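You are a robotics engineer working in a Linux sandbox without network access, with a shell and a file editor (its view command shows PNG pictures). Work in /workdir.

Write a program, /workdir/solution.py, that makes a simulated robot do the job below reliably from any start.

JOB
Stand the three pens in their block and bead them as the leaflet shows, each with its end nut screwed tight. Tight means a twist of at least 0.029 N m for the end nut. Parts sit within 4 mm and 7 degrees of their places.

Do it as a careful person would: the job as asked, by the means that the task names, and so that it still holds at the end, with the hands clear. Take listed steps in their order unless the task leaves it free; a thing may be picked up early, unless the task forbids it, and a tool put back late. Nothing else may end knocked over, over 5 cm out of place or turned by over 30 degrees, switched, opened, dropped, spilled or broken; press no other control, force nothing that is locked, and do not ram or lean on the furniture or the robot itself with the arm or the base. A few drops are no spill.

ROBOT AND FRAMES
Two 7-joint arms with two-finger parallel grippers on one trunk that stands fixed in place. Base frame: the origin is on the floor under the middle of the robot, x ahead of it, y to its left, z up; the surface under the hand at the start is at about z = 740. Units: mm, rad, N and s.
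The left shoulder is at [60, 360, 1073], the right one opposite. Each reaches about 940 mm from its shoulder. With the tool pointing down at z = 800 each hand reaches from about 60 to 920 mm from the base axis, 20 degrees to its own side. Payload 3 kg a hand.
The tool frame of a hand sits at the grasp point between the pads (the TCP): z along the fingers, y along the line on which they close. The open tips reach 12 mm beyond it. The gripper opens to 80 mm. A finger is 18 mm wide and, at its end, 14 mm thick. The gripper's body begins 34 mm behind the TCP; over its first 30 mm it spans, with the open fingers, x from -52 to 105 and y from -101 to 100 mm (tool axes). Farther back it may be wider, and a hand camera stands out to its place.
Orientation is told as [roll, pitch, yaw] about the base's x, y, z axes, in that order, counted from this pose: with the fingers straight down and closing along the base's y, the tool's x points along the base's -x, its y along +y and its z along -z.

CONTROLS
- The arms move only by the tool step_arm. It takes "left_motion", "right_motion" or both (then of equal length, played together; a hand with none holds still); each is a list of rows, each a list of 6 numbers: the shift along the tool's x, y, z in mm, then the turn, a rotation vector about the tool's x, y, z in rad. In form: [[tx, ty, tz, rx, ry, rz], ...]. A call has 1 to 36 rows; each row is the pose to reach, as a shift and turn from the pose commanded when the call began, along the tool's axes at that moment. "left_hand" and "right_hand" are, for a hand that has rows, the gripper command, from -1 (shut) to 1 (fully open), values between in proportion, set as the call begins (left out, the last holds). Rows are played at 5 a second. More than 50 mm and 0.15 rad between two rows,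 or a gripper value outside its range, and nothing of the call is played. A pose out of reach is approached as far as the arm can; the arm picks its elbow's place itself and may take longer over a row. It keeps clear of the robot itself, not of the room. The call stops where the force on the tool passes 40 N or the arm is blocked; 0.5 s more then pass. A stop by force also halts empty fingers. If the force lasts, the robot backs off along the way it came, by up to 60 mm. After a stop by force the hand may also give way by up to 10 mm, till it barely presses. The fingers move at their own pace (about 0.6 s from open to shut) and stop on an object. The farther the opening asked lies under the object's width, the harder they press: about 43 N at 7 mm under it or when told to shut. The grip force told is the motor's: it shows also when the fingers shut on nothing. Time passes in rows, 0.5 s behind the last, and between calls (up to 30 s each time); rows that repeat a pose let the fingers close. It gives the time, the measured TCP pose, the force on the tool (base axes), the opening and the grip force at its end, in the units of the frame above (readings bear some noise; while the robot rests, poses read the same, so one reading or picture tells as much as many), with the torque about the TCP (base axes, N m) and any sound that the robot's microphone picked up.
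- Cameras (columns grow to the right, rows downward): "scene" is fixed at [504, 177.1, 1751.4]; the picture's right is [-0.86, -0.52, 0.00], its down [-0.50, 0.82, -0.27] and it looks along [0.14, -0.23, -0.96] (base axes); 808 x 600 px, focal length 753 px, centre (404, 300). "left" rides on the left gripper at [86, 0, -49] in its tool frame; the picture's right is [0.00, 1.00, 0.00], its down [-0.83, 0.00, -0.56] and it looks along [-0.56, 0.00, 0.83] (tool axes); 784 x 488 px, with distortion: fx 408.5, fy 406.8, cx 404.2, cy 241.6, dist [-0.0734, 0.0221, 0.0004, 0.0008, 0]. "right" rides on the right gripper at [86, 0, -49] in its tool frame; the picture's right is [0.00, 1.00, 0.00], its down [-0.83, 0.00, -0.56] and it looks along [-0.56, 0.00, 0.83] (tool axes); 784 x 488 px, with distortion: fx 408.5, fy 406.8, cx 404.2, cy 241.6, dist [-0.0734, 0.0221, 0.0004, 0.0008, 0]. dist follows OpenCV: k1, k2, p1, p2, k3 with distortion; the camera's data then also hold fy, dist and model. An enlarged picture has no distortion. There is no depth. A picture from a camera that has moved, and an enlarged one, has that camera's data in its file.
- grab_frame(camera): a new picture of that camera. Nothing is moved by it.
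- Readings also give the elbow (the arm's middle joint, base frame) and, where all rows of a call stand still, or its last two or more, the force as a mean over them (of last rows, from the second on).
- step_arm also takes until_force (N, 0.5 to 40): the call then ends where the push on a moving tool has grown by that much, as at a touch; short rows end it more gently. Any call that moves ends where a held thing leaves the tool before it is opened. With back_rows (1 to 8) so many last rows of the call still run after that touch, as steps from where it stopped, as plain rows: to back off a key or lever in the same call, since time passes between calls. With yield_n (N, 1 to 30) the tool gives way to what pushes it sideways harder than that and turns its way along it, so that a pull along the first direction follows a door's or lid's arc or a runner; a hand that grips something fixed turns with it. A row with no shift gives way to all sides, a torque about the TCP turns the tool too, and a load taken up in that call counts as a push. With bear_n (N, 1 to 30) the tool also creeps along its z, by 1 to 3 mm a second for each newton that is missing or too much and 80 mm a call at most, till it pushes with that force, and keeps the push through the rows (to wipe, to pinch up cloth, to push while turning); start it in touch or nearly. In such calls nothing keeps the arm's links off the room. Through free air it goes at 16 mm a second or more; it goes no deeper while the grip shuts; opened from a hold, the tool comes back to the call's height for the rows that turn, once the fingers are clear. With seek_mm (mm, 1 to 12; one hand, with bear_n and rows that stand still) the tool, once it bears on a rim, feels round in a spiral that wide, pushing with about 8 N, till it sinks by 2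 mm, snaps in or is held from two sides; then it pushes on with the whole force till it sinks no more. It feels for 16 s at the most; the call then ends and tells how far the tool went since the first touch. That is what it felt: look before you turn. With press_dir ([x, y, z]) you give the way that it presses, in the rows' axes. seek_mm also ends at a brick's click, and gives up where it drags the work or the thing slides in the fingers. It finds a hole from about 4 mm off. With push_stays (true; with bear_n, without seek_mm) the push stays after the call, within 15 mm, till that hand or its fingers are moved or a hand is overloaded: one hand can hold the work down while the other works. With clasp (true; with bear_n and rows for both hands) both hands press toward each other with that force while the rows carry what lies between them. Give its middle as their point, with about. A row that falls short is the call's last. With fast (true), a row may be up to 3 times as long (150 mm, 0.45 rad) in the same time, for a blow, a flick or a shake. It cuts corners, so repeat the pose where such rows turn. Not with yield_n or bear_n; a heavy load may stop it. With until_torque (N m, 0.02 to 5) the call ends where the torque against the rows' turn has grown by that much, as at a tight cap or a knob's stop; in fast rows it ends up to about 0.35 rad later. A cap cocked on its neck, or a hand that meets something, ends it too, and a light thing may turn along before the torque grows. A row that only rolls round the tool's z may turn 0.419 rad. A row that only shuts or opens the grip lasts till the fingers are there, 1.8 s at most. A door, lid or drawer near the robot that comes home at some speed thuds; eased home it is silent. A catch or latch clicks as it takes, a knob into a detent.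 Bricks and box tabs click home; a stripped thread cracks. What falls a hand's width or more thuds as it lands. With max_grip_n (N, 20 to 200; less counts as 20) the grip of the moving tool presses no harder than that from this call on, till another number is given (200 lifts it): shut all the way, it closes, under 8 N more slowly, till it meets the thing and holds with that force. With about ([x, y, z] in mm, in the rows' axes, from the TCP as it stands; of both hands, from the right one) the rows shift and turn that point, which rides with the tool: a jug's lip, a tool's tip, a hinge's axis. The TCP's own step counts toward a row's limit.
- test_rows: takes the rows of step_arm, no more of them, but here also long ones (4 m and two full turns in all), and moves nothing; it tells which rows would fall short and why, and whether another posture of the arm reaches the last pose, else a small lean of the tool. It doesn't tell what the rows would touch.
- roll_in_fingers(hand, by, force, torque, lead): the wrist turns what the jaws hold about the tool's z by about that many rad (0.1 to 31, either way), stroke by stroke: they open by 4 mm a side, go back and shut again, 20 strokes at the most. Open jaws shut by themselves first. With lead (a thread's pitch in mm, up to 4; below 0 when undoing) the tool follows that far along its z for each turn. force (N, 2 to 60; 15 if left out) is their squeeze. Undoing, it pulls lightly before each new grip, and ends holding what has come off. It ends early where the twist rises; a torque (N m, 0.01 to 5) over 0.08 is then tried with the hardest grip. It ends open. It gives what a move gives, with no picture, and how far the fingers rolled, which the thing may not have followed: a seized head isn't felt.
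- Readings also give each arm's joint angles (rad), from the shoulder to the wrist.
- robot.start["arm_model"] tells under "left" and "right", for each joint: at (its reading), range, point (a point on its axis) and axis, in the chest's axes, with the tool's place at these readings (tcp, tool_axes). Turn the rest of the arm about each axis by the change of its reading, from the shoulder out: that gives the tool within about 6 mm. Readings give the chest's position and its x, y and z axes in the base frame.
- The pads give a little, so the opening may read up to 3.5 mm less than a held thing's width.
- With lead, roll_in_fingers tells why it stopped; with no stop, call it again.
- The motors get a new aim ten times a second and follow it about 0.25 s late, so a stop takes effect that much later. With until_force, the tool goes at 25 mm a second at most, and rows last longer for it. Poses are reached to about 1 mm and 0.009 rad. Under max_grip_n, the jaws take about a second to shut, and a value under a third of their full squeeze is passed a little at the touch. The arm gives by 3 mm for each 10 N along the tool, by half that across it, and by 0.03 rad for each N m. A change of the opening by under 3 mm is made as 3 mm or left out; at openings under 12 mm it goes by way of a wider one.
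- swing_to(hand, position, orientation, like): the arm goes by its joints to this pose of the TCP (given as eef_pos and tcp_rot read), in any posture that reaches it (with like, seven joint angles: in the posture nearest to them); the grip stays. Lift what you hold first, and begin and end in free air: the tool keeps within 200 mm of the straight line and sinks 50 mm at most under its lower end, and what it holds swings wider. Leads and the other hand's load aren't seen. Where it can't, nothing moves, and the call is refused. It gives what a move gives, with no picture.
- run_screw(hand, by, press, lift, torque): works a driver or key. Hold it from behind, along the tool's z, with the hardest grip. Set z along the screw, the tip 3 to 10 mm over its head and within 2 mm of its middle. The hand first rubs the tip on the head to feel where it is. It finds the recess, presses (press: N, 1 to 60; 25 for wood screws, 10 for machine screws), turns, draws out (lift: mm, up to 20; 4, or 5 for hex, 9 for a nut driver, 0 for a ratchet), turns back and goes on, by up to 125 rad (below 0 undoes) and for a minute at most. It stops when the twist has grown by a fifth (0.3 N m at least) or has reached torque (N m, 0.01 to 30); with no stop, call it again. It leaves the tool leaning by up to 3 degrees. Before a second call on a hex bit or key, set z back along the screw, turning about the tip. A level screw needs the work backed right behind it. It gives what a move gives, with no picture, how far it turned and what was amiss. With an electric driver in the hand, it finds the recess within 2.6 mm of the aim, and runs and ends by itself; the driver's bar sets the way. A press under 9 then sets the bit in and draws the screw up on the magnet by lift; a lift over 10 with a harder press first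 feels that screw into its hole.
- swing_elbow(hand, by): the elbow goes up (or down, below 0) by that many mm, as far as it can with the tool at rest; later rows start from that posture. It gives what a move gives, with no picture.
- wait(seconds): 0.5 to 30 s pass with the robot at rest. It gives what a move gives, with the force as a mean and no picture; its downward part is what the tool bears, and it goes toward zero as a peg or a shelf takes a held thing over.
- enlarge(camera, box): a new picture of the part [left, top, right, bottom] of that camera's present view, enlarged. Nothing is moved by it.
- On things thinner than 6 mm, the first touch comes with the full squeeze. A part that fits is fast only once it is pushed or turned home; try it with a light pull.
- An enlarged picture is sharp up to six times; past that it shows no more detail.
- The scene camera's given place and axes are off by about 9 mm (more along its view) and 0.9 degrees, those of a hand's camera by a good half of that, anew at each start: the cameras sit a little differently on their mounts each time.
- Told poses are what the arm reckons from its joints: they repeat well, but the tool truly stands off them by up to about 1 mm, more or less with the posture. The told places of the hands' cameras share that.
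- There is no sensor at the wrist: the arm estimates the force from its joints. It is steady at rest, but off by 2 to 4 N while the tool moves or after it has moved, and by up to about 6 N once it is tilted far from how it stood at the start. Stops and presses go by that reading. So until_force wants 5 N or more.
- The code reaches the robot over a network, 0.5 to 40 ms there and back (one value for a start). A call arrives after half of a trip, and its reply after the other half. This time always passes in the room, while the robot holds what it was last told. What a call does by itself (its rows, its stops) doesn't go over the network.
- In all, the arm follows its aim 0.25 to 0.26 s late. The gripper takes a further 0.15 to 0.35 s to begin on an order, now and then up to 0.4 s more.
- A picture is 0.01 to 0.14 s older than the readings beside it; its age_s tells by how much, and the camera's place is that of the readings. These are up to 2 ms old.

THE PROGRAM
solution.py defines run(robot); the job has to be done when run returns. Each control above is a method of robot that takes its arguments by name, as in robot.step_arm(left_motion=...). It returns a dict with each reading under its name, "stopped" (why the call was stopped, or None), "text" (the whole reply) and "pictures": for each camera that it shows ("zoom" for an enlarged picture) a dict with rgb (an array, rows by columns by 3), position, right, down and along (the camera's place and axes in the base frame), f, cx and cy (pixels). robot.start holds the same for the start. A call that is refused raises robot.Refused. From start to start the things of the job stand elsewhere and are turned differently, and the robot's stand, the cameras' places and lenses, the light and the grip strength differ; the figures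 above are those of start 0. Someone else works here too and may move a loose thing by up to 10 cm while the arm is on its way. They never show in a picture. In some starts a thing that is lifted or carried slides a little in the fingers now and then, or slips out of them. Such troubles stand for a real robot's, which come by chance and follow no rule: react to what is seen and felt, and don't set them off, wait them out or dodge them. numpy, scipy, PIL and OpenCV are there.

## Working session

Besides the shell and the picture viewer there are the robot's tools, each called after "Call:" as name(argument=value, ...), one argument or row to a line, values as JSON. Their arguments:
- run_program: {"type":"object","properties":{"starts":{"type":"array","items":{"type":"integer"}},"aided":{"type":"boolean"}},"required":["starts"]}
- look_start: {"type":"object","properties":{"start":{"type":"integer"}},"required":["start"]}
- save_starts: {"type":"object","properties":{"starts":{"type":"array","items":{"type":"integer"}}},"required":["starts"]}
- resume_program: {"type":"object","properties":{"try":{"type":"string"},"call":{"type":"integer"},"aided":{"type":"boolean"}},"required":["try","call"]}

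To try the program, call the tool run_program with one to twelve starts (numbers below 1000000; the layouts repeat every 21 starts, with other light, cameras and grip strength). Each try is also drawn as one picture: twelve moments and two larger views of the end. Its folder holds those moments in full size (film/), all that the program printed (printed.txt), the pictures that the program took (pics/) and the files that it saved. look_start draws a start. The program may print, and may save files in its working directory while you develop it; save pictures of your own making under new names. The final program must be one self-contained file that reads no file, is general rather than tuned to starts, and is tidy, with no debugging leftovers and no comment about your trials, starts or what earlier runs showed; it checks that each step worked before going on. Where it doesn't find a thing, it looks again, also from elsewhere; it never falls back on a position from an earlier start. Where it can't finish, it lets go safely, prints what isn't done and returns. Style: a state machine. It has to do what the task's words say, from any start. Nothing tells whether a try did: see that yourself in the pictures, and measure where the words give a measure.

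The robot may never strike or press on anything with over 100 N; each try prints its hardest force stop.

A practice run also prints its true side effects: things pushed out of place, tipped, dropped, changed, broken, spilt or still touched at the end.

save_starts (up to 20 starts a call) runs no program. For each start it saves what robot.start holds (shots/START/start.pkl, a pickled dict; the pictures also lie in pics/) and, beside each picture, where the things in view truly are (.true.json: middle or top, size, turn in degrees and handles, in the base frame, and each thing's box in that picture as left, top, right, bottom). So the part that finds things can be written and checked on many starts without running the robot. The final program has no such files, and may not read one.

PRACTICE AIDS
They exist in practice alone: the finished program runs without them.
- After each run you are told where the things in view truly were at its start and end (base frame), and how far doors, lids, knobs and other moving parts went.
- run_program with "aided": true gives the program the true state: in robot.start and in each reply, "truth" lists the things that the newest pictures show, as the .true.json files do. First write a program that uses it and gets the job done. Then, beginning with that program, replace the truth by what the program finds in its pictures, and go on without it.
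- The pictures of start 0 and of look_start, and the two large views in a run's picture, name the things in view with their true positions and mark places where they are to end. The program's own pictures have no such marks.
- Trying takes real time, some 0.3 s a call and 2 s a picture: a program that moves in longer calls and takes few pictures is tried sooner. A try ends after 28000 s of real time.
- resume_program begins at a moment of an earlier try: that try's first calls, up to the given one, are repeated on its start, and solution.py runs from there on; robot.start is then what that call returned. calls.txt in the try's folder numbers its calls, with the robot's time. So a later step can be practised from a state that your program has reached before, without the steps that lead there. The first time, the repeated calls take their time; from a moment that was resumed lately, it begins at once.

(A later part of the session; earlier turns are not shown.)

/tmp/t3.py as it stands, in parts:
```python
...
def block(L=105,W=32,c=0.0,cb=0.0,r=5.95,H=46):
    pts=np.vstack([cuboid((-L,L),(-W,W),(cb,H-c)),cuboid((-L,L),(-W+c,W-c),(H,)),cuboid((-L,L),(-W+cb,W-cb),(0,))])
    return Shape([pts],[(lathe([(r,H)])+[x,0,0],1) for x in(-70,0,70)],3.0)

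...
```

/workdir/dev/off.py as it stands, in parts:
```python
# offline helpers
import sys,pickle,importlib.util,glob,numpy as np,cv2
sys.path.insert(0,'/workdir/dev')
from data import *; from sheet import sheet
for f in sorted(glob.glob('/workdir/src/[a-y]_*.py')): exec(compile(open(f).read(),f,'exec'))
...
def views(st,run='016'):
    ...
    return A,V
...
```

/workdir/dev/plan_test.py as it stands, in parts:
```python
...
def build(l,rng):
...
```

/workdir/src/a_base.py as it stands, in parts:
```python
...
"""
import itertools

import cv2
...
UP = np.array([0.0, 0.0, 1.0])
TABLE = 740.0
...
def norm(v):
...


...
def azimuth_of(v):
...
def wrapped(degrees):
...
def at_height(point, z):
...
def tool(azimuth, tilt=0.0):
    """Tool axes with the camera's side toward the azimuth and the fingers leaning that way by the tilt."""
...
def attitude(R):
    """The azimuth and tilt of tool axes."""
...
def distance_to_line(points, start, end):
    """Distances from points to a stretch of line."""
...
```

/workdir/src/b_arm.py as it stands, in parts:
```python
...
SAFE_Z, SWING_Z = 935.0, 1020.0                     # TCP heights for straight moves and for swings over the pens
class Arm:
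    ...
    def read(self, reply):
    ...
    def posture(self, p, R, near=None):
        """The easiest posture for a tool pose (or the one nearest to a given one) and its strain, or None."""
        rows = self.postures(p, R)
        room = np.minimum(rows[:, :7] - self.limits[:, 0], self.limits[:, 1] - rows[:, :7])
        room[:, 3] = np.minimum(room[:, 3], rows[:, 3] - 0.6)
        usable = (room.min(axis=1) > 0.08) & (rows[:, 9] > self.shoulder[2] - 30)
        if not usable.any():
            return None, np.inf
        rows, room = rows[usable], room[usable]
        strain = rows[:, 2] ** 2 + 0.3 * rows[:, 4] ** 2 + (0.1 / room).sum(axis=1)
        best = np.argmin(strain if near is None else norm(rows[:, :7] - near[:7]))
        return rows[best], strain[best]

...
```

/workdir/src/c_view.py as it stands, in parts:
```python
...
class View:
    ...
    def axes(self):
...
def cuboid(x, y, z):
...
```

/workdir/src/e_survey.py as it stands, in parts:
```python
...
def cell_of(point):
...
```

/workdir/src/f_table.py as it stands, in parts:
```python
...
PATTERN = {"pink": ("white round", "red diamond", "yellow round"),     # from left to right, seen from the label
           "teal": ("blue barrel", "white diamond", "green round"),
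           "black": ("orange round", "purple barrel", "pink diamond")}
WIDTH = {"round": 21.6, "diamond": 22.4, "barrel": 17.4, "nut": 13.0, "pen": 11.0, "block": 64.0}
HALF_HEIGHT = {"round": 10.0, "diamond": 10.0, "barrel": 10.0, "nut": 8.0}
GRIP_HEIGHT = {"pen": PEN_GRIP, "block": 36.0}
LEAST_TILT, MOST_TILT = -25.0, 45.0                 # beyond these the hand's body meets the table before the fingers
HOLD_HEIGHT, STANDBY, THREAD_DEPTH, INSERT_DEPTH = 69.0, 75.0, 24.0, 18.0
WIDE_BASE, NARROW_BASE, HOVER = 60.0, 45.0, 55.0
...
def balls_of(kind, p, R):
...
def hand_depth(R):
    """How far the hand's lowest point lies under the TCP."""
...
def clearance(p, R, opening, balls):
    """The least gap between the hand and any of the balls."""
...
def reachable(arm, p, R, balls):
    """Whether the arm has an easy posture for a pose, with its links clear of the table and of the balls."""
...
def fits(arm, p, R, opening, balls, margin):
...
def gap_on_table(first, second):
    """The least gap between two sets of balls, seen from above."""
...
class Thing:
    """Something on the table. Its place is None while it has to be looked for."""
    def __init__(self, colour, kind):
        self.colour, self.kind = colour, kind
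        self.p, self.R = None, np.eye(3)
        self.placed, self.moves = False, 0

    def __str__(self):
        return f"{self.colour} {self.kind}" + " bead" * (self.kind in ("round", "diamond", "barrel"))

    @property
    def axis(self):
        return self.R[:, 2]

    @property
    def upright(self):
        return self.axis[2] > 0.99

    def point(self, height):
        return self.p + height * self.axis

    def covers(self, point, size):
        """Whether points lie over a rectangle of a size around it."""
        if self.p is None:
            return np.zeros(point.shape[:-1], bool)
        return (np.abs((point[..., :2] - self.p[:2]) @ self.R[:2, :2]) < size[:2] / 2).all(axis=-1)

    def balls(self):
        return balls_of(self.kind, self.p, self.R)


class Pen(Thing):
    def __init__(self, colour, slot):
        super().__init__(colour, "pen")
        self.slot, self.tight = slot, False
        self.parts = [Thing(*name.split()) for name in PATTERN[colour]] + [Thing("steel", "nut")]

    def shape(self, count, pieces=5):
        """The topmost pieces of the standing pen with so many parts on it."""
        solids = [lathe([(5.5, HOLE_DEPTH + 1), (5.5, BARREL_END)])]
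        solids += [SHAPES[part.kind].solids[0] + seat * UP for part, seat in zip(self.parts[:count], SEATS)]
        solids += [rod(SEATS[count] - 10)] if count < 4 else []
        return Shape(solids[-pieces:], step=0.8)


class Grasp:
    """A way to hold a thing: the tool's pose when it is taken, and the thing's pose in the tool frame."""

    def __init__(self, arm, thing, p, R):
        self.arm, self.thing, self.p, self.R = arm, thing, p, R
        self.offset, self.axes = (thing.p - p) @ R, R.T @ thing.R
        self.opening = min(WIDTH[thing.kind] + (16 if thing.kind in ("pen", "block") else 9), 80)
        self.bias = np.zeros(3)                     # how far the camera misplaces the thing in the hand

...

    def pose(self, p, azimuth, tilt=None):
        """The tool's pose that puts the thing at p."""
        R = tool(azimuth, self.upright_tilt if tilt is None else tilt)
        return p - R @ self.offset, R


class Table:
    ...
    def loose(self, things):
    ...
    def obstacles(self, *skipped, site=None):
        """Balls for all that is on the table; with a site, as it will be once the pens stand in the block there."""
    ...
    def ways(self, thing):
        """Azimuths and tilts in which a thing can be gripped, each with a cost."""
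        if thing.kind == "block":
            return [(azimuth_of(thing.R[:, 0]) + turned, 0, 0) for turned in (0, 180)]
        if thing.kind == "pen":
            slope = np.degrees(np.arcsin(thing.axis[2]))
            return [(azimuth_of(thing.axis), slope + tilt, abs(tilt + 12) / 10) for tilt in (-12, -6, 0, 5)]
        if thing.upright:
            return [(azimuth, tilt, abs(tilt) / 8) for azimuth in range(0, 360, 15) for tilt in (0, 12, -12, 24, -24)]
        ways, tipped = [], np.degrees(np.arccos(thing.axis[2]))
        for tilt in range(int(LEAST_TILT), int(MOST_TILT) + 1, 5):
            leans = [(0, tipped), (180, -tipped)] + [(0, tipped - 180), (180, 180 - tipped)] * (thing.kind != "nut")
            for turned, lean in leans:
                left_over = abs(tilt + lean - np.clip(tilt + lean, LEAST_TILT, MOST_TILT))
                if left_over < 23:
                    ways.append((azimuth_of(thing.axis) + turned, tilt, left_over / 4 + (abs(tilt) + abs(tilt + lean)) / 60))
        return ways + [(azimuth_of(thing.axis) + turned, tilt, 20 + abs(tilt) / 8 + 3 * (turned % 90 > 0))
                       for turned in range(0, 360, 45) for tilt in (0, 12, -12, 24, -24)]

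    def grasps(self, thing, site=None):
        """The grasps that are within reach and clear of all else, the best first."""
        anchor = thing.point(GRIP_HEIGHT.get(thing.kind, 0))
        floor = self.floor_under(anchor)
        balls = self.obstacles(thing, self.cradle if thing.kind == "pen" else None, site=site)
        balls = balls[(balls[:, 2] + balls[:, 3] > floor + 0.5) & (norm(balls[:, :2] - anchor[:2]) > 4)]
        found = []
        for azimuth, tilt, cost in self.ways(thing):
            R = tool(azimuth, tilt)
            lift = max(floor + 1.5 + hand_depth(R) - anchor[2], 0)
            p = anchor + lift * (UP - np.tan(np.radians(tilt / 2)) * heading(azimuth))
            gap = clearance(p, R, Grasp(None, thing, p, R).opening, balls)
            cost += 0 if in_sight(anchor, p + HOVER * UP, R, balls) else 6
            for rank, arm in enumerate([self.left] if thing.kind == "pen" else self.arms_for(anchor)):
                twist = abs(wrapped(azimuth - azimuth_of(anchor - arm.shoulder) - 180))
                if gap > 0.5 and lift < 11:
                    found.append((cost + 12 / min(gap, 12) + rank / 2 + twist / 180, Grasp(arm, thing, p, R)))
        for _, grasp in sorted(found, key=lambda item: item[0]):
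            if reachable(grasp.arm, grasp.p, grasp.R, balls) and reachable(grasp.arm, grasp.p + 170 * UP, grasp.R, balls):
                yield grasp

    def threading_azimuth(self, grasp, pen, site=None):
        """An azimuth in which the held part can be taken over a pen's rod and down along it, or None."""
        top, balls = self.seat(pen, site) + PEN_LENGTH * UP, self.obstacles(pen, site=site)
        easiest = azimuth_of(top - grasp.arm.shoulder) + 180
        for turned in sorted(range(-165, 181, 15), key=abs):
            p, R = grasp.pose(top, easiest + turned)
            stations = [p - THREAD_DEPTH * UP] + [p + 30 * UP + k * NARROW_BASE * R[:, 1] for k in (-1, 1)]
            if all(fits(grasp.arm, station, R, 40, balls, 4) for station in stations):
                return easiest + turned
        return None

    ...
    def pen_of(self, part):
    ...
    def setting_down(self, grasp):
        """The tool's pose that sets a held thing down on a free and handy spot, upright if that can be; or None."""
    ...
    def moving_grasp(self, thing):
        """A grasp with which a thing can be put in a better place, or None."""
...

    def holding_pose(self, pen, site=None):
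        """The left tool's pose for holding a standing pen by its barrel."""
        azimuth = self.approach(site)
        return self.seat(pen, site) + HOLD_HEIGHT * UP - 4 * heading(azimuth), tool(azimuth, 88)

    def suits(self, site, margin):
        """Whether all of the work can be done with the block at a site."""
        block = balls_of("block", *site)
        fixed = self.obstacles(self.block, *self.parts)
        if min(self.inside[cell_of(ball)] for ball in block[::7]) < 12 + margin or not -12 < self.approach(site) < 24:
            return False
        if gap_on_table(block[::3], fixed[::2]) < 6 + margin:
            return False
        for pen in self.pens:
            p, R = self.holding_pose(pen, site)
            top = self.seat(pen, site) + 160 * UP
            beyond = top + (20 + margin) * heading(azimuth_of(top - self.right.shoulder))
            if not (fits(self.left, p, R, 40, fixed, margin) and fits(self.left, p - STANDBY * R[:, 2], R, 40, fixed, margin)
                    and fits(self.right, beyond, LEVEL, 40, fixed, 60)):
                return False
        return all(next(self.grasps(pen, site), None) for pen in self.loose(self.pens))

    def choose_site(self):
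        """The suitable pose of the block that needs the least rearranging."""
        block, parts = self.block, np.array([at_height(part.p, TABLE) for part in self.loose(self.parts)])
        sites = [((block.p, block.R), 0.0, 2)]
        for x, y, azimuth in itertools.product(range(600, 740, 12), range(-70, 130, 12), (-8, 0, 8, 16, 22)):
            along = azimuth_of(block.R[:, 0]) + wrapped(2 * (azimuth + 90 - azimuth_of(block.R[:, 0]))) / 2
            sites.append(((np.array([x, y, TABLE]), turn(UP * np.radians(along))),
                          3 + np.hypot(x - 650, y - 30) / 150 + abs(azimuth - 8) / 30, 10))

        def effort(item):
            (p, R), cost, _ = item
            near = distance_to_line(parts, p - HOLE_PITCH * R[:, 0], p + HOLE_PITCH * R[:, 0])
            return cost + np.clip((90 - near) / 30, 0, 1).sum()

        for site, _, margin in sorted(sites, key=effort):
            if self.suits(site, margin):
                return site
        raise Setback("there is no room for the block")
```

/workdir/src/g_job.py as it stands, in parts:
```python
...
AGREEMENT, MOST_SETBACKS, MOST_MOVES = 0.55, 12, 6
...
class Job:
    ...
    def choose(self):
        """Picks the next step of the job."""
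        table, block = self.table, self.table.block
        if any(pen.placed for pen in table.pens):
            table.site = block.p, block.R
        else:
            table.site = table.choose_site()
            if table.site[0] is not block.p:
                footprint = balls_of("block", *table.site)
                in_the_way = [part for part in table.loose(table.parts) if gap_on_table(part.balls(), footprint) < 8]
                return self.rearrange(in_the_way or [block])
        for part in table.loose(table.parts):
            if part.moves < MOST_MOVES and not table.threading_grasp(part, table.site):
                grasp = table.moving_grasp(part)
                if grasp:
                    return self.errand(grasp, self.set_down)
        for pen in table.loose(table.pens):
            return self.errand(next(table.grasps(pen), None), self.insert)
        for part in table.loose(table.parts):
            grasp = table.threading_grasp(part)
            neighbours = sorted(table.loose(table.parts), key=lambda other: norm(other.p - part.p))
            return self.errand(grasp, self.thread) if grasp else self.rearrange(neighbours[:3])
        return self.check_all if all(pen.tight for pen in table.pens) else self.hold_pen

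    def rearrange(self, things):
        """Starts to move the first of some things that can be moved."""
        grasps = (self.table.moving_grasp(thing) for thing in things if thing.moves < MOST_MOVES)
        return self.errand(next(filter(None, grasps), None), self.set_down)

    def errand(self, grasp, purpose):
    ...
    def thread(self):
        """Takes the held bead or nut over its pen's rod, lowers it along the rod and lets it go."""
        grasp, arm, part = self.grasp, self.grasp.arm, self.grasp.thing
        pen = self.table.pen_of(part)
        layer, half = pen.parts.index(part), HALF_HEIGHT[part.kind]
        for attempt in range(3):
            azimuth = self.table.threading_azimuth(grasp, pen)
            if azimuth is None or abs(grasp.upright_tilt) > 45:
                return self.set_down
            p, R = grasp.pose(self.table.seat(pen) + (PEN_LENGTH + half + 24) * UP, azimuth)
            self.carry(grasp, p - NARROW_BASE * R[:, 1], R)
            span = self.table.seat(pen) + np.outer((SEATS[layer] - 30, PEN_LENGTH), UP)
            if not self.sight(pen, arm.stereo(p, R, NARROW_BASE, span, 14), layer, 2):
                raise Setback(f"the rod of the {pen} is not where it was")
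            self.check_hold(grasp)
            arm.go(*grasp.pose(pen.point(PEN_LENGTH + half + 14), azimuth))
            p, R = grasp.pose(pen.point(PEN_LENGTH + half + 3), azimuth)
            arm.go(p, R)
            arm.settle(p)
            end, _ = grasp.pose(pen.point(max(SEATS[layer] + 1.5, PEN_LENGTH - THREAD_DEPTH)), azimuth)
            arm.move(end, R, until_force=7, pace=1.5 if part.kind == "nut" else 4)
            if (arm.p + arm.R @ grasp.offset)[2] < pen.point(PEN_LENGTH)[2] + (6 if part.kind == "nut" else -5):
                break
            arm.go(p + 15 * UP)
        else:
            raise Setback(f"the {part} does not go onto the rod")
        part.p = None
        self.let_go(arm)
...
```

```bash
cd /workdir; sed -i 's/fits(self.right, beyond, LEVEL, 40, fixed, 60)/fits(self.right, beyond, LEVEL, 40, fixed, 45)/' src/f_table.py; python3 dev/plan_test.py
```

```text
0 BLOCK->[624.  86.]/8 mv steel nu r t45>-25 r20 l-12 l-12 l-12 r r mv steel nu r t0>0 r0 mv steel nu r t0>0 r0 mv steel nu r t0>0 r0 mv steel nu r t0>0 r0 mv steel nu r t0>0 r0 mv steel nu r t0>0 r0 mv steel nu r t0>0 r0 SETBACK there is no way to take hold of the next thing 20s
1 mv white di l t12>12 r0 BLOCK->[648.  26.]/8 mv yellow r l t-24>-24 r0 mv steel nu r t0>0 r90 mv steel nu r t-25>45 r20 l-12 l-12 l-12 r r r r l mv steel nu r t0>0 r0 mv steel nu r t0>0 r0 mv steel nu r t0>0 r0 mv steel nu r t0>0 r0 mv steel nu r t0>0 r0 mv steel nu r t0>0 r0 mv steel nu r t0>0 r0 SETBACK there is no way to take hold of the next thing 23s
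2 mv green ro r t-12>-12 r0 BLOCK->[684.  38.]/8 mv yellow r r t24>24 r0 mv steel nu r t45>-25 r20 l-12 l-12 l-12 r r r r r12 r-12 r r r r r r 15s
3 mv green ro l t0>0 r0 BLOCK->[624.  98.]/8 mv steel nu r t0>0 r90 mv steel nu r t0>0 r90 mv steel nu r t0>0 r90 mv steel nu r t0>0 r90 mv steel nu r t0>0 r90 mv steel nu r t0>0 r90 l-6 l-6 l r r r l-12 l-12 l l l r mv steel nu r t0>0 r0 mv steel nu r t0>0 r0 mv steel nu r t0>0 r0 mv steel nu r t0>0 r0 mv steel nu r t0>0 r0 mv steel nu r t0>0 r0 mv steel nu r t0>0 r0 mv steel nu r t0>0 r0 mv steel nu r t0>0 r0 mv steel nu r t0>0 r0 mv steel nu r t0>0 r0 mv steel nu r t0>0 r0 SETBACK there is no way to take hold of the next thing 19s
4 BLOCK->[624. -34.]/8 mv steel nu r t0>0 r90 mv steel nu r t-25>45 r20 mv steel nu r t0>0 r90 mv steel nu r t-25>45 r20 l-12 l-6 l-12 r-12 r24 r l-12 l-24 l mv green ro l t0>0 r0 mv green ro l t0>0 r0 mv green ro l t0>0 r0 mv green ro l t0>0 r0 mv green ro l t0>0 r0 mv green ro l t0>0 r0 SETBACK there is no way to take hold of the next thing 25s
5 mv yellow r l t0>0 r0 BLOCK->[648.  50.]/8 mv steel nu r t0>0 r90 mv steel nu r t-25>45 r20 l-12 l-12 l-12 r r r l-24 l r-12 l l r r r r 16s
6 mv yellow r r t0>0 r0 BLOCK->[612. -34.]/-0 l-12 l-12 l-12 r r r24 l mv green ro l t0>0 r0 mv green ro l t0>0 r0 mv green ro l t0>0 r0 mv green ro l t0>0 r0 mv green ro l t0>0 r0 mv green ro l t0>0 r0 mv purple b r t0>0 r0 mv steel nu r t0>0 r0 mv steel nu r t0>0 r0 mv steel nu r t0>0 r0 mv pink dia l t0>0 r0 mv pink dia l t0>0 r0 mv pink dia l t0>0 r0 mv pink dia l t0>0 r0 mv pink dia l t0>0 r0 mv pink dia l t0>0 r0 SETBACK there is no way to take hold of the next thing 36s
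7 SETBACK there is no way to take hold of the next thing 1s
8 BLOCK->[612.  26.]/0 mv steel nu r t0>0 r90 mv steel nu r t0>0 r90 mv steel nu r t0>0 r90 mv steel nu r t0>0 r90 mv steel nu r t0>0 r90 mv steel nu r t0>0 r90 l-12 l-12 l-12 r r r l r l l l r12 mv steel nu r t0>0 r0 mv steel nu r t0>0 r0 mv steel nu r t0>0 r0 mv steel nu r t0>0 r0 mv steel nu r t0>0 r0 mv steel nu r t0>0 r0 mv steel nu r t0>0 r0 mv steel nu r t0>0 r0 mv steel nu r t0>0 r0 mv steel nu r t0>0 r0 mv steel nu r t0>0 r0 mv steel nu r t0>0 r0 SETBACK there is no way to take hold of the next thing 18s
9 mv yellow r l t-12>-12 r0 BLOCK->[648.  98.]/22 mv steel nu r t0>0 r90 mv steel nu r t-25>45 r20 mv steel nu r t0>0 r90 mv steel nu r t0>0 r90 mv steel nu r t0>0 r90 mv steel nu r t0>0 r90 mv steel nu r t0>0 r90 mv steel nu r t0>0 r90 l-12 l-12 l-12 r r mv steel nu r t0>0 r0 mv steel nu r t0>0 r0 mv steel nu r t0>0 r0 mv steel nu r t0>0 r0 mv steel nu r t0>0 r0 mv steel nu r t0>0 r0 SETBACK there is no way to take hold of the next thing 26s
10 mv red diam r t0>0 r0 BLOCK->[612.  62.]/-0 mv white ro r t15>-25 r0 mv steel nu r t-12>-12 r90 mv steel nu r t45>-25 r20 l-12 l-12 l-12 r r r r r l-12 l-12 l r r r r 15s
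11 BLOCK->[648.  26.]/8 l-6 l-12 l r r r r-12 r24 r l r12 r r r r 12s
12 BLOCK->[684.  26.]/8 mv yellow r r t24>24 r0 mv steel nu r t0>0 r90 mv steel nu r t0>0 r90 mv steel nu r t0>0 r90 mv steel nu r t0>0 r90 mv steel nu r t0>0 r90 mv steel nu r t0>0 r90 l-12 l-12 l-12 r-12 r r l r l-12 r r r mv steel nu r t0>0 r0 mv steel nu r t0>0 r0 mv steel nu r t0>0 r0 mv steel nu r t0>0 r0 mv steel nu r t0>0 r0 mv steel nu r t0>0 r0 mv steel nu r t0>0 r0 mv steel nu r t0>0 r0 mv steel nu r t0>0 r0 mv steel nu r t0>0 r0 mv steel nu r t0>0 r0 mv steel nu r t0>0 r0 SETBACK there is no way to take hold of the next thing 18s
13 SETBACK there is no room for the block 3s
14 BLOCK->[624.  74.]/8 mv blue bar r t-25>45 r16 l-12 l-6 l-12 r r r r-12 r r r l-12 r r-12 r r 12s
15 mv red diam r t0>0 r0 mv green ro r t0>0 r0 BLOCK->[660. -10.]/8 mv steel nu r t0>0 r90 mv steel nu r t-25>45 r20 l-12 l-12 l-12 r24 r r r l-12 l r-12 r r r r SETBACK there is no way to take hold of the next thing 16s
16 BLOCK->[624.  74.]/8 l-6 l-12 l r r r-12 l r-12 l l-12 r-12 r r r r 12s
17 mv red diam l t-12>-12 r0 mv green ro l t0>0 r0 BLOCK->[672.  50.]/8 mv steel nu r t0>0 r90 mv steel nu r t-25>45 r20 l l-6 l r r-12 r l l l l l r r r r 15s
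18 mv yellow r l t0>0 r0 BLOCK->[612.  62.]/-0 mv red diam l t24>24 r0 mv steel nu r t0>0 r90 mv steel nu r t-25>45 r20 l-12 l-12 l-12 r r r-12 l l l-12 l l-24 r r r r 17s
19 mv white di l t0>0 r0 BLOCK->[624.  26.]/8 mv white ro r t-25>45 r3 l-12 l-12 l-12 r r r24 l l r r r-12 r r r r 12s
20 BLOCK->[624.  98.]/8 mv pink dia r t24>24 r52 mv pink dia r t-10>42 r0 l-6 l-6 l-6 r r12 r r-12 r l-12 r r-12 r r r r 15s
```

```bash
cd /workdir; cat > /tmp/d1.py <<'EOF'
import sys; sys.argv=sys.argv[:1]+['99']
src=open('/workdir/dev/plan_test.py').read().split('for l in (map')[0]; exec(src)
def P(T,n): return next(p for p in T.parts if str(p).startswith(n))
for l,n in ((0,'orange'),(1,'orange'),(4,'green'),(6,'green'),(9,'orange')):
    J=build(l,np.random.default_rng(l)); T=J.table; T.site=T.choose_site(); p=P(T,n); print(l,n,p.p)
    G=list(itertools.islice(T.grasps(p),5)); print([(g.arm.side,np.round(attitude(g.R))) for g in G])
    for a in (T.left,T.right):
        b=azimuth_of(p.p-a.shoulder); print(a.side,norm((p.p-a.shoulder)[:2]).round(),[round(a.posture(p.p+4*UP,tool(b,t))[1],1) for t in (0,12,24,36,45)],[round(a.posture(p.p+4*UP,tool(b+180,-t))[1],1) for t in (0,12,24)],[round(a.posture(p.p+174*UP,tool(b,t))[1],1) for t in (0,12,24,36)])
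J=build(3,np.random.default_rng(3)); T=J.table; T.site=T.choose_site(); T.block.p,T.block.R=T.site
for p in T.parts:
    if not p.upright:
        for k in range(2):
            g=T.moving_grasp(p); q,R=T.setting_down(g); print(p,p.p,azimuth_of(p.axis),attitude(g.R),'->',q,attitude(R))
            p.p,p.R=q+R@g.offset,R@g.axes
            print([(g.arm.side,np.round(attitude(g.R))) for g in itertools.islice(T.grasps(p),3)],p.p,p.axis)
for l in (7,13):
    J=build(l,np.random.default_rng(l)); T=J.table; print(l,T.block.p,azimuth_of(T.block.R[:,0]),T.board.p,T.cradle.p,[ [np.round(attitude(g.R)) for g in T.grasps(pen)] for pen in T.pens],[ (g.arm.side,np.round(attitude(g.R))) for g in T.grasps(T.block)])
EOF
python3 /tmp/d1.py
```

```text
0 orange [ 913. -250.  750.]
[]
left 1049.0 [inf, inf, inf, inf, inf] [inf, inf, inf] [inf, inf, inf, inf]
right 860.0 [inf, inf, inf, np.float64(1.0), np.float64(1.0)] [inf, inf, inf] [inf, inf, np.float64(0.8), np.float64(0.7)]
1 orange [ 837. -380.  750.]
[('right', array([180.,   0.])), ('right', array([165.,   0.])), ('right', array([195.,   0.])), ('right', array([150.,   0.])), ('right', array([210.,   0.]))]
left 1073.0 [inf, inf, inf, inf, inf] [inf, inf, inf] [inf, inf, inf, inf]
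right 777.0 [np.float64(0.8), np.float64(0.7), np.float64(0.7), np.float64(0.7), np.float64(0.9)] [np.float64(0.7), np.float64(0.5), np.float64(0.5)] [np.float64(0.7), np.float64(0.6), np.float64(0.6), np.float64(0.6)]
4 green [709. 137. 750.]
[('left', array([120.,   0.])), ('left', array([105.,   0.])), ('left', array([90.,  0.])), ('left', array([240.,   0.])), ('left', array([225.,   0.]))]
left 686.0 [np.float64(0.6), np.float64(0.6), np.float64(0.6), np.float64(0.9), np.float64(3.0)] [np.float64(0.5), np.float64(0.5), np.float64(0.5)] [np.float64(0.6), np.float64(0.5), np.float64(0.6), np.float64(0.6)]
right 817.0 [inf, np.float64(0.9), np.float64(0.8), np.float64(0.8), np.float64(0.9)] [inf, np.float64(0.8), np.float64(0.6)] [inf, np.float64(0.7), np.float64(0.6), np.float64(0.6)]
6 green [765.  43. 750.]
[('left', array([90., 12.])), ('left', array([270., -12.])), ('left', array([75., 12.])), ('right', array([270., -12.])), ('left', array([255., -12.]))]
left 773.0 [np.float64(0.8), np.float64(0.7), np.float64(0.7), np.float64(0.7), np.float64(0.9)] [np.float64(0.7), np.float64(0.5), np.float64(0.5)] [np.float64(0.7), np.float64(0.6), np.float64(0.6), np.float64(0.6)]
right 812.0 [inf, np.float64(0.8), np.float64(0.7), np.float64(0.8), np.float64(0.9)] [inf, np.float64(0.7), np.float64(0.6)] [inf, np.float64(0.7), np.float64(0.6), np.float64(0.6)]
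9 orange [ 791. -196.  750.]
[]
left 918.0 [inf, inf, inf, inf, inf] [inf, inf, inf] [inf, inf, inf, inf]
right 749.0 [np.float64(0.7), np.float64(0.6), np.float64(0.6), np.float64(0.7), np.float64(1.0)] [np.float64(0.5), np.float64(0.5), np.float64(0.5)] [np.float64(0.6), np.float64(0.6), np.float64(0.6), np.float64(0.6)]
steel nut [ 762.  -249.   746.5] 30.83370012250726 (np.float64(120.83370012250725), np.float64(0.0)) -> [ 670.  -280.   753.9] (np.float64(-82.53767494862046), np.float64(0.0))
[('right', array([187.,   0.])), ('right', array([-83.,   0.])), ('right', array([97.,  0.]))] [ 670.  -280.   746.9] [-0.99 -0.13  0.  ]
steel nut [ 670.  -280.   746.9] -172.53767494862046 (np.float64(187.46232505137954), np.float64(0.0)) -> [ 670.  -280.   753.5] (np.float64(187.46232505137954), np.float64(0.0))
[('right', array([187.,   0.])), ('right', array([-83.,   0.])), ('right', array([97.,  0.]))] [ 670.  -280.   746.9] [-0.99 -0.13  0.  ]
7 [764. 199. 740.] -58.00000000000001 [ 786. -144.  740.] [744.34 418.25 740.  ] [[array([  1., -12.]), array([ 1., -6.]), array([1., 0.]), array([1., 5.])], [array([  1., -12.]), array([ 1., -6.]), array([1., 0.]), array([1., 5.])], [array([  1., -12.]), array([ 1., -6.]), array([1., 0.]), array([1., 5.])]] [('left', array([122.,   0.])), ('left', array([-58.,   0.]))]
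13 [ 752. -101.  740.] 7.0 [ 794.5 -282.   740. ] [689.84 139.42 740.  ] [[array([-18., -12.]), array([-18.,  -6.]), array([-18.,   0.]), array([-18.,   5.])], [array([-18., -12.]), array([-18.,  -6.]), array([-18.,   0.]), array([-18.,   5.])], [array([-18., -12.]), array([-18.,  -6.]), array([-18.,   0.]), array([-18.,   5.])]] [('right', array([187.,   0.])), ('right', array([7., 0.]))]
```

```bash
cd /workdir; python3 - <<'EOF'
s=open('src/f_table.py').read()
s=s.replace('''        self.placed, self.moves = False, 0
''','''        self.placed, self.moves = False, 0
        self.real = self                            # in a supposed copy: the thing that it stands for
''')
s=s.replace('''    def balls(self):
        return balls_of(self.kind, self.p, self.R)

''','''    def balls(self):
        return balls_of(self.kind, self.p, self.R)

    def supposed(self, p, R):
        """A copy of it in another pose, for planning."""
        twin = copy.copy(self)
        twin.p, twin.R = p, R
        return twin


class Part(Thing):
    """A bead or nut, which belongs at a certain height on a certain pen."""

    def __init__(self, name, pen, layer):
        super().__init__(*name.split())
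        self.pen, self.layer = pen, layer
        self.release = max(SEATS[layer] + 1.5, PEN_LENGTH - THREAD_DEPTH)

''')
s=s.replace('''[Thing(*name.split()) for name in PATTERN[colour]] + [Thing("steel", "nut")]''','''[Part(name, self, layer) for layer, name in enumerate(PATTERN[colour] + ("steel nut",))]''')
s=s.replace('''    def __init__(self, arm, thing, p, R):
        self.arm, self.thing, self.p, self.R = arm, thing, p, R
        self.offset, self.axes = (thing.p - p) @ R, R.T @ thing.R
        self.opening = min(WIDTH[thing.kind] + (16 if thing.kind in ("pen", "block") else 9), 80)
''','''    def __init__(self, arm, thing, p, R):
        self.arm, self.thing, self.p, self.R = arm, thing, p, R
        self.offset, self.axes = (thing.p - p) @ R, R.T @ thing.R
        self.opening = OPENING[thing.kind]
''')
s=s.replace('''HALF_HEIGHT =''','''OPENING = {"round": 30.0, "diamond": 31.0, "barrel": 28.0, "nut": 23.0, "pen": 27.0, "block": 80.0}
HALF_HEIGHT =''')
s=s.replace('''    def pose(self, p, azimuth, tilt=None):
        """The tool's pose that puts the thing at p."""
        R = tool(azimuth, self.upright_tilt if tilt is None else tilt)
        return p - R @ self.offset, R
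''','''    @property
    def righting_tilt(self):
        """The tilt at which a bead or nut can be set on the table so that it stands, or None."""
        tilt = self.upright_tilt if self.thing.kind == "nut" else wrapped(2 * self.upright_tilt - 20) / 2 + 10
        allowed = np.clip(tilt, LEAST_TILT, MOST_TILT)
        return allowed if abs(tilt - allowed) < 24 and abs(self.axes[1, 2]) < 0.2 else None

    def pose(self, p, azimuth):
        """The tool's pose that holds the thing upright at p."""
        R = tool(azimuth, self.upright_tilt)
        return p - R @ self.offset, R
''')
s=s.replace('''for azimuth in range(0, 360, 15) for tilt in (0, 12, -12, 24, -24)]
        ways, tipped''','''for azimuth in range(0, 360, 15) for tilt in (0, 12, -12, 24, -24, 34)]
        ways, tipped''')
s=s.replace("self.obstacles(thing, self.cradle if","self.obstacles(thing.real, self.cradle if")
s=s.replace("Grasp(None, thing, p, R).opening","OPENING[thing.kind]")
a=s.index('    def threading_azimuth'); b=s.index('    def holding_pose')
s=s[:a]+'''    def threading_azimuth(self, grasp, site=None):
        """An azimuth in which the held part can be taken over its pen's rod and down along it, or None."""
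        part = grasp.thing
        seat, balls = self.seat(part.pen, site), self.obstacles(part.pen, site=site)
        easiest = azimuth_of(seat - grasp.arm.shoulder) + 180
        for turned in sorted(range(-165, 181, 15), key=abs):
            p, R = grasp.pose(seat + part.release * UP, easiest + turned)
            stations = [p] + [at_height(p + k * NARROW_BASE * R[:, 1], SAFE_Z) for k in (-1, 1)]
            if all(fits(grasp.arm, station, R, 40, balls, 4) for station in stations):
                return easiest + turned
        return None

    def threading_grasp(self, part, site=None):
        """A grasp with which a part can go straight onto its pen, or None."""
        tried = set()
        for grasp in self.grasps(part, site) if part.upright else ():
            manner = (grasp.arm, round(grasp.upright_tilt))
            if manner not in tried and self.threading_azimuth(grasp, site) is not None:
                return grasp
            tried.add(manner)
        return None

    def handy(self, thing):
        """Whether a thing lies so that the next step with it can be done."""
        if thing.kind != "pen" and thing.upright:
            return self.threading_grasp(thing, self.site) is not None
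        grasp = next(self.grasps(thing), None)
        return grasp is not None and (thing.kind == "pen" or grasp.righting_tilt is not None)

    def setting_down(self, grasp, site=None):
        """The tool's pose that sets a held thing down on a free and handy spot, upright if that can be; or None."""
        thing, arm, balls = grasp.thing, grasp.arm, self.obstacles(grasp.thing)
        if thing.kind == "block":
            p, R = site or self.site
            poses = [grasp.pose(p, attitude(R @ grasp.axes.T)[0] + turned) for turned in (0, 180)]
            return next((pose for pose in poses if fits(arm, *pose, 80, balls, 1)), None)
        righted = thing.kind != "pen" and grasp.righting_tilt is not None
        tilt = grasp.righting_tilt if righted else grasp.upright_tilt - 90 if thing.kind == "pen" else attitude(grasp.R)[1]
        hull = np.vstack(SHAPES[thing.kind].solids) @ grasp.axes.T + grasp.offset
        taken = np.vstack([self.obstacles(thing, site=self.site), balls])[:, [0, 1, 3]]
        spots = cuboid(range(590, 800, 25), range(-440, 460, 25), (TABLE + PEN_SEAT,))
        row = [self.seat(pen, self.site) for pen in self.pens[::2]]
        spots = spots[(distance_to_line(spots, *row) > 110) & (norm(spots[:, :2] - arm.shoulder[:2]) < 740)]
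        for spot in spots[np.argsort(norm(spots - grasp.p) + 0.5 * np.abs(spots[:, 0] - 660))]:
            if self.inside[cell_of(spot)] < 55 or (norm(taken[:, :2] - spot[:2]) - taken[:, 2]).min() < 45:
                continue
            for turned in sorted(range(-135, 181, 45), key=abs):
                R = tool(attitude(grasp.R)[0] + turned, tilt)
                p = at_height(spot, TABLE + max(hand_depth(R) + 1.0, 0.4 - (hull @ R[2]).min()))
                twin = thing.supposed(p + R @ grasp.offset, R @ grasp.axes)
                if gap_on_table(twin.balls(), balls) > 20 and fits(arm, p, R, grasp.opening, balls, 8):
                    if self.handy(thing.supposed(at_height(twin.p, TABLE + HALF_HEIGHT[thing.kind]), np.eye(3)) if righted else twin):
                        return p, R
                    if righted:
                        break
        return None

    def moving_grasp(self, thing, site=None):
        """A grasp with which a thing can be put in a better place, or None."""
        tried = set()
        for grasp in self.grasps(thing):
            manner = (grasp.arm, attitude(grasp.R)[1].round(), grasp.righting_tilt is None)
            if (manner not in tried or thing.kind == "block") and self.setting_down(grasp, site) is not None:
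                return grasp
            tried.add(manner)
        return None

'''+s[b:]
s=s.replace('''        return all(next(self.grasps(pen, site), None) for pen in self.loose(self.pens))
''','''        movable = site[0] is self.block.p or self.moving_grasp(self.block, site)
        return movable and all(next(self.grasps(pen, site), None) for pen in self.loose(self.pens))
''')
s=s.replace("range(600, 740, 12), range(-70, 130, 12), (-8, 0, 8, 16, 22)","range(600, 740, 12), range(-190, 130, 12), (-8, 0, 8, 16, 22)")
open('src/f_table.py','w').write(s)

s=open('src/a_base.py').read()
s=s.replace("import itertools\n","import copy\nimport itertools\n")
open('src/a_base.py','w').write(s)
s=open('src/b_arm.py').read()
s=s.replace("rows[:, 3] - 0.6)","rows[:, 3] - 0.56)")
open('src/b_arm.py','w').write(s)

s=open('src/g_job.py').read()
a=s.index('        if any(pen.placed for pen in table.pens):\n            table.site'); b=s.index('        for pen in table.loose(table.pens):\n            return self.errand')
s=s[:a]+'''        table.site = (block.p, block.R) if any(pen.placed for pen in table.pens) else table.choose_site()
        awkward = [part for part in table.loose(table.parts) if not table.threading_grasp(part, table.site)]
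        grasp = self.first_to_move(awkward)
        if grasp:
            return self.errand(grasp, self.set_down)
        if table.site[0] is not block.p:
            footprint = balls_of("block", *table.site)
            in_the_way = [part for part in table.loose(table.parts) if gap_on_table(part.balls(), footprint) < 5]
            return self.errand(self.first_to_move(in_the_way or [block]), self.set_down)
'''+s[b:]
s=s.replace('''            neighbours = sorted(table.loose(table.parts), key=lambda other: norm(other.p - part.p))
            return self.errand(grasp, self.thread) if grasp else self.rearrange(neighbours[:3])
''','''            if grasp:
                return self.errand(grasp, self.thread)
            neighbours = [other for other in table.loose(table.parts) if norm(other.p - part.p) < 60]
            return self.errand(self.first_to_move(neighbours), self.set_down)
''')
s=s.replace('''    def rearrange(self, things):
        """Starts to move the first of some things that can be moved."""
        grasps = (self.table.moving_grasp(thing) for thing in things if thing.moves < MOST_MOVES)
        return self.errand(next(filter(None, grasps), None), self.set_down)
''','''    def first_to_move(self, things):
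        """A grasp for the first of some things that can be put in a better place, or None."""
        return next(filter(None, (self.table.moving_grasp(thing) for thing in things if thing.moves < MOST_MOVES)), None)
''')
s=s.replace('''        pen = self.table.pen_of(part)
        layer, half = pen.parts.index(part), HALF_HEIGHT[part.kind]
''','''        pen, layer, half = part.pen, part.layer, HALF_HEIGHT[part.kind]
''')
s=s.replace("threading_azimuth(grasp, pen)","threading_azimuth(grasp)")
s=s.replace("pen.point(max(SEATS[layer] + 1.5, PEN_LENGTH - THREAD_DEPTH))","pen.point(part.release)")
open('src/g_job.py','w').write(s)
EOF
python3 dev/plan_test.py
```

```text
0 mv steel nu r t45>-25 r20 BLOCK->[624.  86.]/8 l-12 l-12 l-12 r r r34 r r-12 r r r r r r r 17s
1 mv white di l t12>12 r0 mv yellow r r t-12>-12 r0 mv steel nu r t0>0 r90 mv steel nu r t-25>45 r20 BLOCK->[648.  26.]/8 l-12 l-12 l-12 r r r r l SETBACK there is no way to take hold of the next thing 22s
2 mv green ro r t-12>-12 r0 mv steel nu r t45>-25 r20 BLOCK->[684.  38.]/8 mv yellow r r t24>24 r0 l-12 l-12 l-12 r r r r r12 r-12 r r r r r r 23s
3 mv green ro l t0>0 r0 mv steel nu r t0>0 r90 mv steel nu r t-25>45 r20 BLOCK->[624.  98.]/8 l-6 l-6 l r r r l-12 l-12 l l r r r r r 20s
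4 mv steel nu r t0>0 r90 mv steel nu r t-25>45 r20 mv steel nu r t0>0 r90 mv steel nu r t-25>45 r20 BLOCK->[624. -34.]/8 l-12 l-6 l-12 r-12 r24 r l-12 l-24 l l34 l SETBACK there is no way to take hold of the next thing 24s
5 mv steel nu r t0>0 r90 mv steel nu r t-25>45 r20 mv yellow r l t0>0 r0 BLOCK->[648.  50.]/8 l-12 l-12 l-12 r r r l-24 l r-12 l l r r r r 23s
6 mv yellow r r t0>0 r0 BLOCK->[612. -34.]/0 l-12 l-12 l-12 r r r24 l l34 r r l r r r r 20s
7 SETBACK there is no way to take hold of the next thing 3s
8 mv steel nu r t0>0 r90 mv steel nu r t-25>45 r20 BLOCK->[612.  26.]/0 l-12 l-12 l-12 r r r l r l l l r12 r r r 19s
9 mv yellow r l t-12>-12 r0 mv steel nu r t0>0 r90 mv steel nu r t-25>45 r20 mv steel nu r t0>0 r90 mv steel nu r t45>-25 r20 BLOCK->[648.  98.]/22 l-12 l-12 l-12 r r SETBACK there is no way to take hold of the next thing 27s
10 mv white ro r t20>-20 r0 mv red diam l t0>0 r0 mv steel nu r t-12>-12 r90 mv steel nu r t-25>45 r20 BLOCK->[612.  62.]/0 l-12 l-12 l-12 r r r l r l-12 l-12 l r r r r 25s
11 BLOCK->[648.  26.]/8 l-6 l-12 l r r r r-12 r24 r l r12 r r r r 15s
12 mv steel nu r t0>0 r90 mv steel nu r t-25>45 r20 BLOCK->[684.  26.]/8 l-12 l-12 l-12 r-12 r r l r l-12 r r r r r r 18s
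13 mv white di r t0>0 r0 BLOCK->[ 672. -106.]/8 mv green ro r t24>24 r73 mv green ro r t0>0 r73 mv green ro r t0>0 r73 mv green ro r t0>0 r73 mv green ro r t0>0 r73 mv green ro r t0>0 r73 l-12 l l-12 r r r l24 r r-12 r-12 SETBACK there is no way to take hold of the next thing 29s
14 mv blue bar r t-25>45 r16 BLOCK->[624.  74.]/8 l-12 l-6 l-12 r r r r-12 r r r l-12 r r-12 r r 17s
15 mv red diam r t0>0 r0 mv green ro l t0>0 r0 mv steel nu r t0>0 r90 mv steel nu r t-25>45 r20 BLOCK->[660. -10.]/8 l-12 l-12 l-12 r34 r r r l-12 l r-12 l r r r SETBACK there is no way to take hold of the next thing 25s
16 BLOCK->[624.  74.]/8 l-6 l-12 l r r r-12 l r-12 l l-12 r-12 r r r r 15s
17 mv red diam l t-12>-12 r0 mv green ro l t0>0 r0 mv steel nu r t0>0 r90 mv steel nu r t45>-25 r20 BLOCK->[672.  50.]/8 l l-6 l r r-12 r l l l l l r r r r 21s
18 mv yellow r l t0>0 r0 mv steel nu r t0>0 r90 mv steel nu r t-25>45 r20 BLOCK->[612.  62.]/0 l-12 l-12 l-12 r r r-12 r34 l l-12 l l-12 r r r r 24s
19 mv white ro r t-25>45 r3 mv white di l t0>0 r0 BLOCK->[624.  26.]/8 l-12 l-12 l-12 r r r24 l l r r r-12 r r r r 18s
20 mv pink dia r t24>24 r52 mv pink dia r t-15>37 r0 BLOCK->[624. 110.]/8 l-6 l-6 l-6 r r-12 r r-12 r l-12 r r-12 r r r r 19s
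```

```bash
cd /workdir; cat > /tmp/d1.py <<'EOF'
import sys
src=open('/workdir/dev/plan_test.py').read().split('for l in (map')[0]; exec(src)
for l,n in ((1,'purple'),(4,'pink dia'),(9,'orange'),(15,'steel'),(13,'green'),(7,'')):
    J=build(l,np.random.default_rng(l)); T=J.table; T.site=T.choose_site(); print('---',l,T.site[0],'board',T.board.p,azimuth_of(T.board.R[:,0]).round())
    for p in T.parts:
        if not T.threading_grasp(p,T.site) or gap_on_table(p.balls(),balls_of('block',*T.site))<5:
            near=sorted((round(norm(o.p-p.p)),str(o)) for o in T.parts if o is not p)[:2]
            pg=np.sort(norm((PEGS@T.board.R.T+T.board.p-p.p)[:,:2]))[:1]
            print(p,p.p,p.axis.round(2),near,'peg',pg,'local',(p.p-T.board.p)@T.board.R,'block gap',gap_on_table(p.balls(),T.block.balls()).round(),[(g.arm.side,*np.round(attitude(g.R))) for g in itertools.islice(T.grasps(p),2)].__repr__().replace('np.float64',''))
EOF
python3 /tmp/d1.py
```

```text
--- 1 [648.  26. 740.] board [ 786. -144.  740.] 90.0
white diamond bead [651.  46. 750.] [0. 0. 1.] [(148, 'yellow round bead'), (188, 'red diamond bead')] peg [145.43] local [190. 135.  10.] block gap 39.0 [('left', (90.0), (12.0)), ('left', (75.0), (12.0))]
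purple barrel bead [ 828. -136.  750.] [0. 0. 1.] [(71, 'green round bead'), (117, 'red diamond bead')] peg [17.89] local [  8. -42.  10.] block gap 227.0 []
yellow round bead [785. -16. 750.] [0. 0. 1.] [(56, 'green round bead'), (127, 'purple barrel bead')] peg [56.01] local [128.   1.  10.] block gap 104.0 [('right', (240.0), (-12.0)), ('right', (90.0), (12.0))]
green round bead [806. -68. 750.] [0. 0. 1.] [(56, 'yellow round bead'), (71, 'purple barrel bead')] peg [20.4] local [ 76. -20.  10.] block gap 156.0 []
steel nut [ 693.  -197.   754.5] [-1.   -0.07 -0.  ] [(52, 'steel nut'), (68, 'red diamond bead')] peg [47.01] local [-53.   93.   14.5] block gap 287.0 [('right', (184.0), (0.0)), ('right', (4.0), (0.0))]
--- 4 [624. -34. 740.] board [ 786. -144.  740.] 90.0
pink diamond bead [ 730. -169.  758.] [0. 0. 1.] [(50, 'steel nut'), (59, 'blue barrel bead')] peg [6.08] local [-25.  56.  18.] block gap 429.0 []
steel nut [ 834.  -203.   754.5] [ 0.94 -0.35  0.  ] [(64, 'steel nut'), (99, 'blue barrel bead')] peg [13.15] local [-59.  -48.   14.5] block gap 486.0 [('right', (115.0), (0.0)), ('right', (-65.0), (0.0))]
steel nut [ 786.  -104.   754.5] [-1.   -0.07 -0.  ] [(65, 'steel nut'), (86, 'pink diamond bead')] peg [16.] local [40.   0.  14.5] block gap 379.0 [('right', (-86.0), (0.0)), ('right', (94.0), (0.0))]
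steel nut [ 780. -169.  756.] [0. 0. 1.] [(50, 'pink diamond bead'), (64, 'steel nut')] peg [6.08] local [-25.   6.  16.] block gap 441.0 []
--- 9 [648.  98. 740.] board [ 786. -144.  740.] 90.0
orange round bead [ 791. -196.  750.] [0. 0. 1.] [(112, 'steel nut'), (139, 'steel nut')] peg [20.62] local [-52.  -5.  10.] block gap 154.0 []
yellow round bead [675. 138. 750.] [0. 0. 1.] [(127, 'purple barrel bead'), (179, 'green round bead')] peg [218.68] local [282. 111.  10.] block gap 36.0 [('left', (165.0), (-12.0)), ('left', (180.0), (-12.0))]
steel nut [ 736.  -294.   754.5] [ 0.69 -0.73  0.  ] [(41, 'white round bead'), (71, 'blue barrel bead')] peg [78.] local [-150.    50.    14.5] block gap 251.0 [('right', (223.0), (0.0)), ('right', (43.0), (0.0))]
steel nut [ 592.  -160.   754.5] [-0.23  0.97  0.  ] [(107, 'white diamond bead'), (110, 'pink diamond bead')] peg [144.22] local [-16.  194.   14.5] block gap 181.0 [('right', (193.0), (0.0)), ('right', (-77.0), (0.0))]
--- 15 [660. -10. 740.] board [ 786. -144.  740.] 90.0
red diamond bead [612. -13. 750.] [0. 0. 1.] [(96, 'green round bead'), (109, 'yellow round bead')] peg [137.32] local [131. 174.  10.] block gap 158.0 [('right', (210.0), (0.0)), ('right', (225.0), (0.0))]
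green round bead [685.  49. 750.] [0. 0. 1.] [(96, 'red diamond bead'), (125, 'purple barrel bead')] peg [131.31] local [193. 101.  10.] block gap 88.0 [('left', (240.0), (0.0)), ('left', (255.0), (0.0))]
steel nut [ 750.  -163.   754.5] [-0.35 -0.94  0.  ] [(55, 'steel nut'), (66, 'white round bead')] peg [14.87] local [-19.   36.   14.5] block gap 299.0 [('right', (204.0), (0.0)), ('right', (24.0), (0.0))]
steel nut [ 743. -218.  756.] [0. 0. 1.] [(39, 'white round bead'), (55, 'steel nut')] peg [7.28] local [-74.  43.  16.] block gap 357.0 []
--- 13 [ 672. -106.  740.] board [ 794.5 -282.   740. ] -96.0
white diamond bead [663. -15. 750.] [0. 0. 1.] [(128, 'purple barrel bead'), (165, 'red diamond bead')] peg [210.1] local [-251.94 -158.46   10.  ] block gap 53.0 [('right', (105.0), (0.0)), ('left', (105.0), (0.0))]
green round bead [ 873. -147.  750.] [ 0.63 -0.72  0.29] [(135, 'steel nut'), (154, 'red diamond bead')] peg [71.8] local [-142.41   64.09   10.  ] block gap 20.0 []
--- 7 [684.  14. 740.] board [ 786. -144.  740.] 90.0
steel nut [717.  -45.  754.5] [-0.71 -0.71  0.  ] [(92, 'steel nut'), (100, 'pink diamond bead')] peg [33.02] local [99.  69.  14.5] block gap 149.0 []
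```

```bash
cd /workdir; cat > /tmp/d1.py <<'EOF'
import sys
src=open('/workdir/dev/plan_test.py').read().split('for l in (map')[0]; exec(src)
J=build(13,np.random.default_rng(13)); T=J.table
for n in range(4):
    J.choose(); g=J.grasp; th=g.thing; p,R=T.setting_down(g); th.p,th.R=p+R@g.offset,R@g.axes; print(th,th.p,th.axis,np.round(attitude(g.R)),g.righting_tilt,g.upright_tilt)
    if th.kind=='block': th.p[2]=740
    if n>=2:
        for g in itertools.islice(T.grasps(th),4): print('   ',g.arm.side,np.round(attitude(g.R)),g.righting_tilt,g.upright_tilt,T.setting_down(g) is not None)
EOF
python3 /tmp/d1.py
```

```text
white diamond bead [ 615.  -265.   750.4] [0. 0. 1.] [105.   0.] 0.0 0.0
pen block [ 672. -106.  740.] [0. 0. 1.] [187.   0.] 0.0 0.0
green round bead [ 665.98 -314.14  751.12] [ 0.95 -0.06  0.29] [-4. 24.] None 90.61786615176923
    right [ -4. -15.] 45.0 57.99999999999999 False
    right [ -4. -10.] 45.0 63.0 False
    right [266.   0.] None 9.320139225531871e-15 True
    right [266.  12.] None 12.000000000000012 True
green round bead [ 665.   -315.    751.12] [ 0.95 -0.06  0.29] [266.   0.] None 9.320139225531871e-15
    right [ -4. -15.] 45.0 57.99999999999999 False
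    right [ -4. -10.] 45.0 63.0 False
    right [266.   0.] None 7.96312434700706e-15 True
    right [266.  12.] None 12.00000000000001 True
```

```bash
cd /workdir; cat >> /tmp/d1.py <<'EOF'
g=next(T.grasps(th)); balls=T.obstacles(th)
for spot in ([665,-315,756.],[615,-365,756.],[715,-415,756.],[590,-390,756.]):
    print(spot,T.inside[cell_of(np.array(spot))],[(az,round(clearance(np.array(spot),tool(az,45),30,balls)),round(g.arm.posture(np.array(spot),tool(az,45))[1],1),reachable(g.arm,np.array(spot),tool(az,45),balls)) for az in range(0,360,45)].__repr__().replace('np.float64',''))
print([(str(p)[:8],p.p[:2]) for p in T.parts])
EOF
python3 /tmp/d1.py | tail -5
```

```text
[665, -315, 756.0] 104.0 [(0, -9, (3.5), True), (45, -7, (1.6), True), (90, -3, (0.7), True), (135, -10, (0.6), True), (180, -19, (0.7), True), (225, -25, (0.6), True), (270, -10, (0.6), True), (315, -24, (1.4), True)]
[615, -365, 756.0] 56.0 [(0, -1, (4.3), True), (45, -6, (1.6), True), (90, 1, (0.7), True), (135, -6, (0.5), True), (180, 5, (0.5), True), (225, -9, (0.5), True), (270, -6, (0.7), True), (315, -9, (1.5), True)]
[715, -415, 756.0] 74.0 [(0, -11, (3.0), True), (45, 1, (1.2), True), (90, -6, (0.7), True), (135, -4, (1.4), True), (180, -14, inf, False), (225, -9, (0.7), True), (270, -10, (0.7), True), (315, -21, (1.4), True)]
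[590, -390, 756.0] 30.0 [(0, -7, (4.4), True), (45, 2, (1.6), True), (90, 5, (0.7), True), (135, -6, (0.5), True), (180, -13, (0.4), True), (225, -4, (0.5), True), (270, -3, (0.8), True), (315, -6, (1.5), True)]
[('white ro', array([ 778., -462.])), ('blue bar', array([ 575., -348.])), ('orange r', array([ 647., -400.])), ('red diam', array([827.,   0.])), ('white di', array([ 615., -265.])), ('purple b', array([ 577., -110.])), ('yellow r', array([ 594., -167.])), ('green ro', array([ 665., -315.])), ('pink dia', array([ 729., -314.])), ('steel nu', array([ 838., -358.])), ('steel nu', array([ 797., -258.])), ('steel nu', array([ 792., -306.]))]
```

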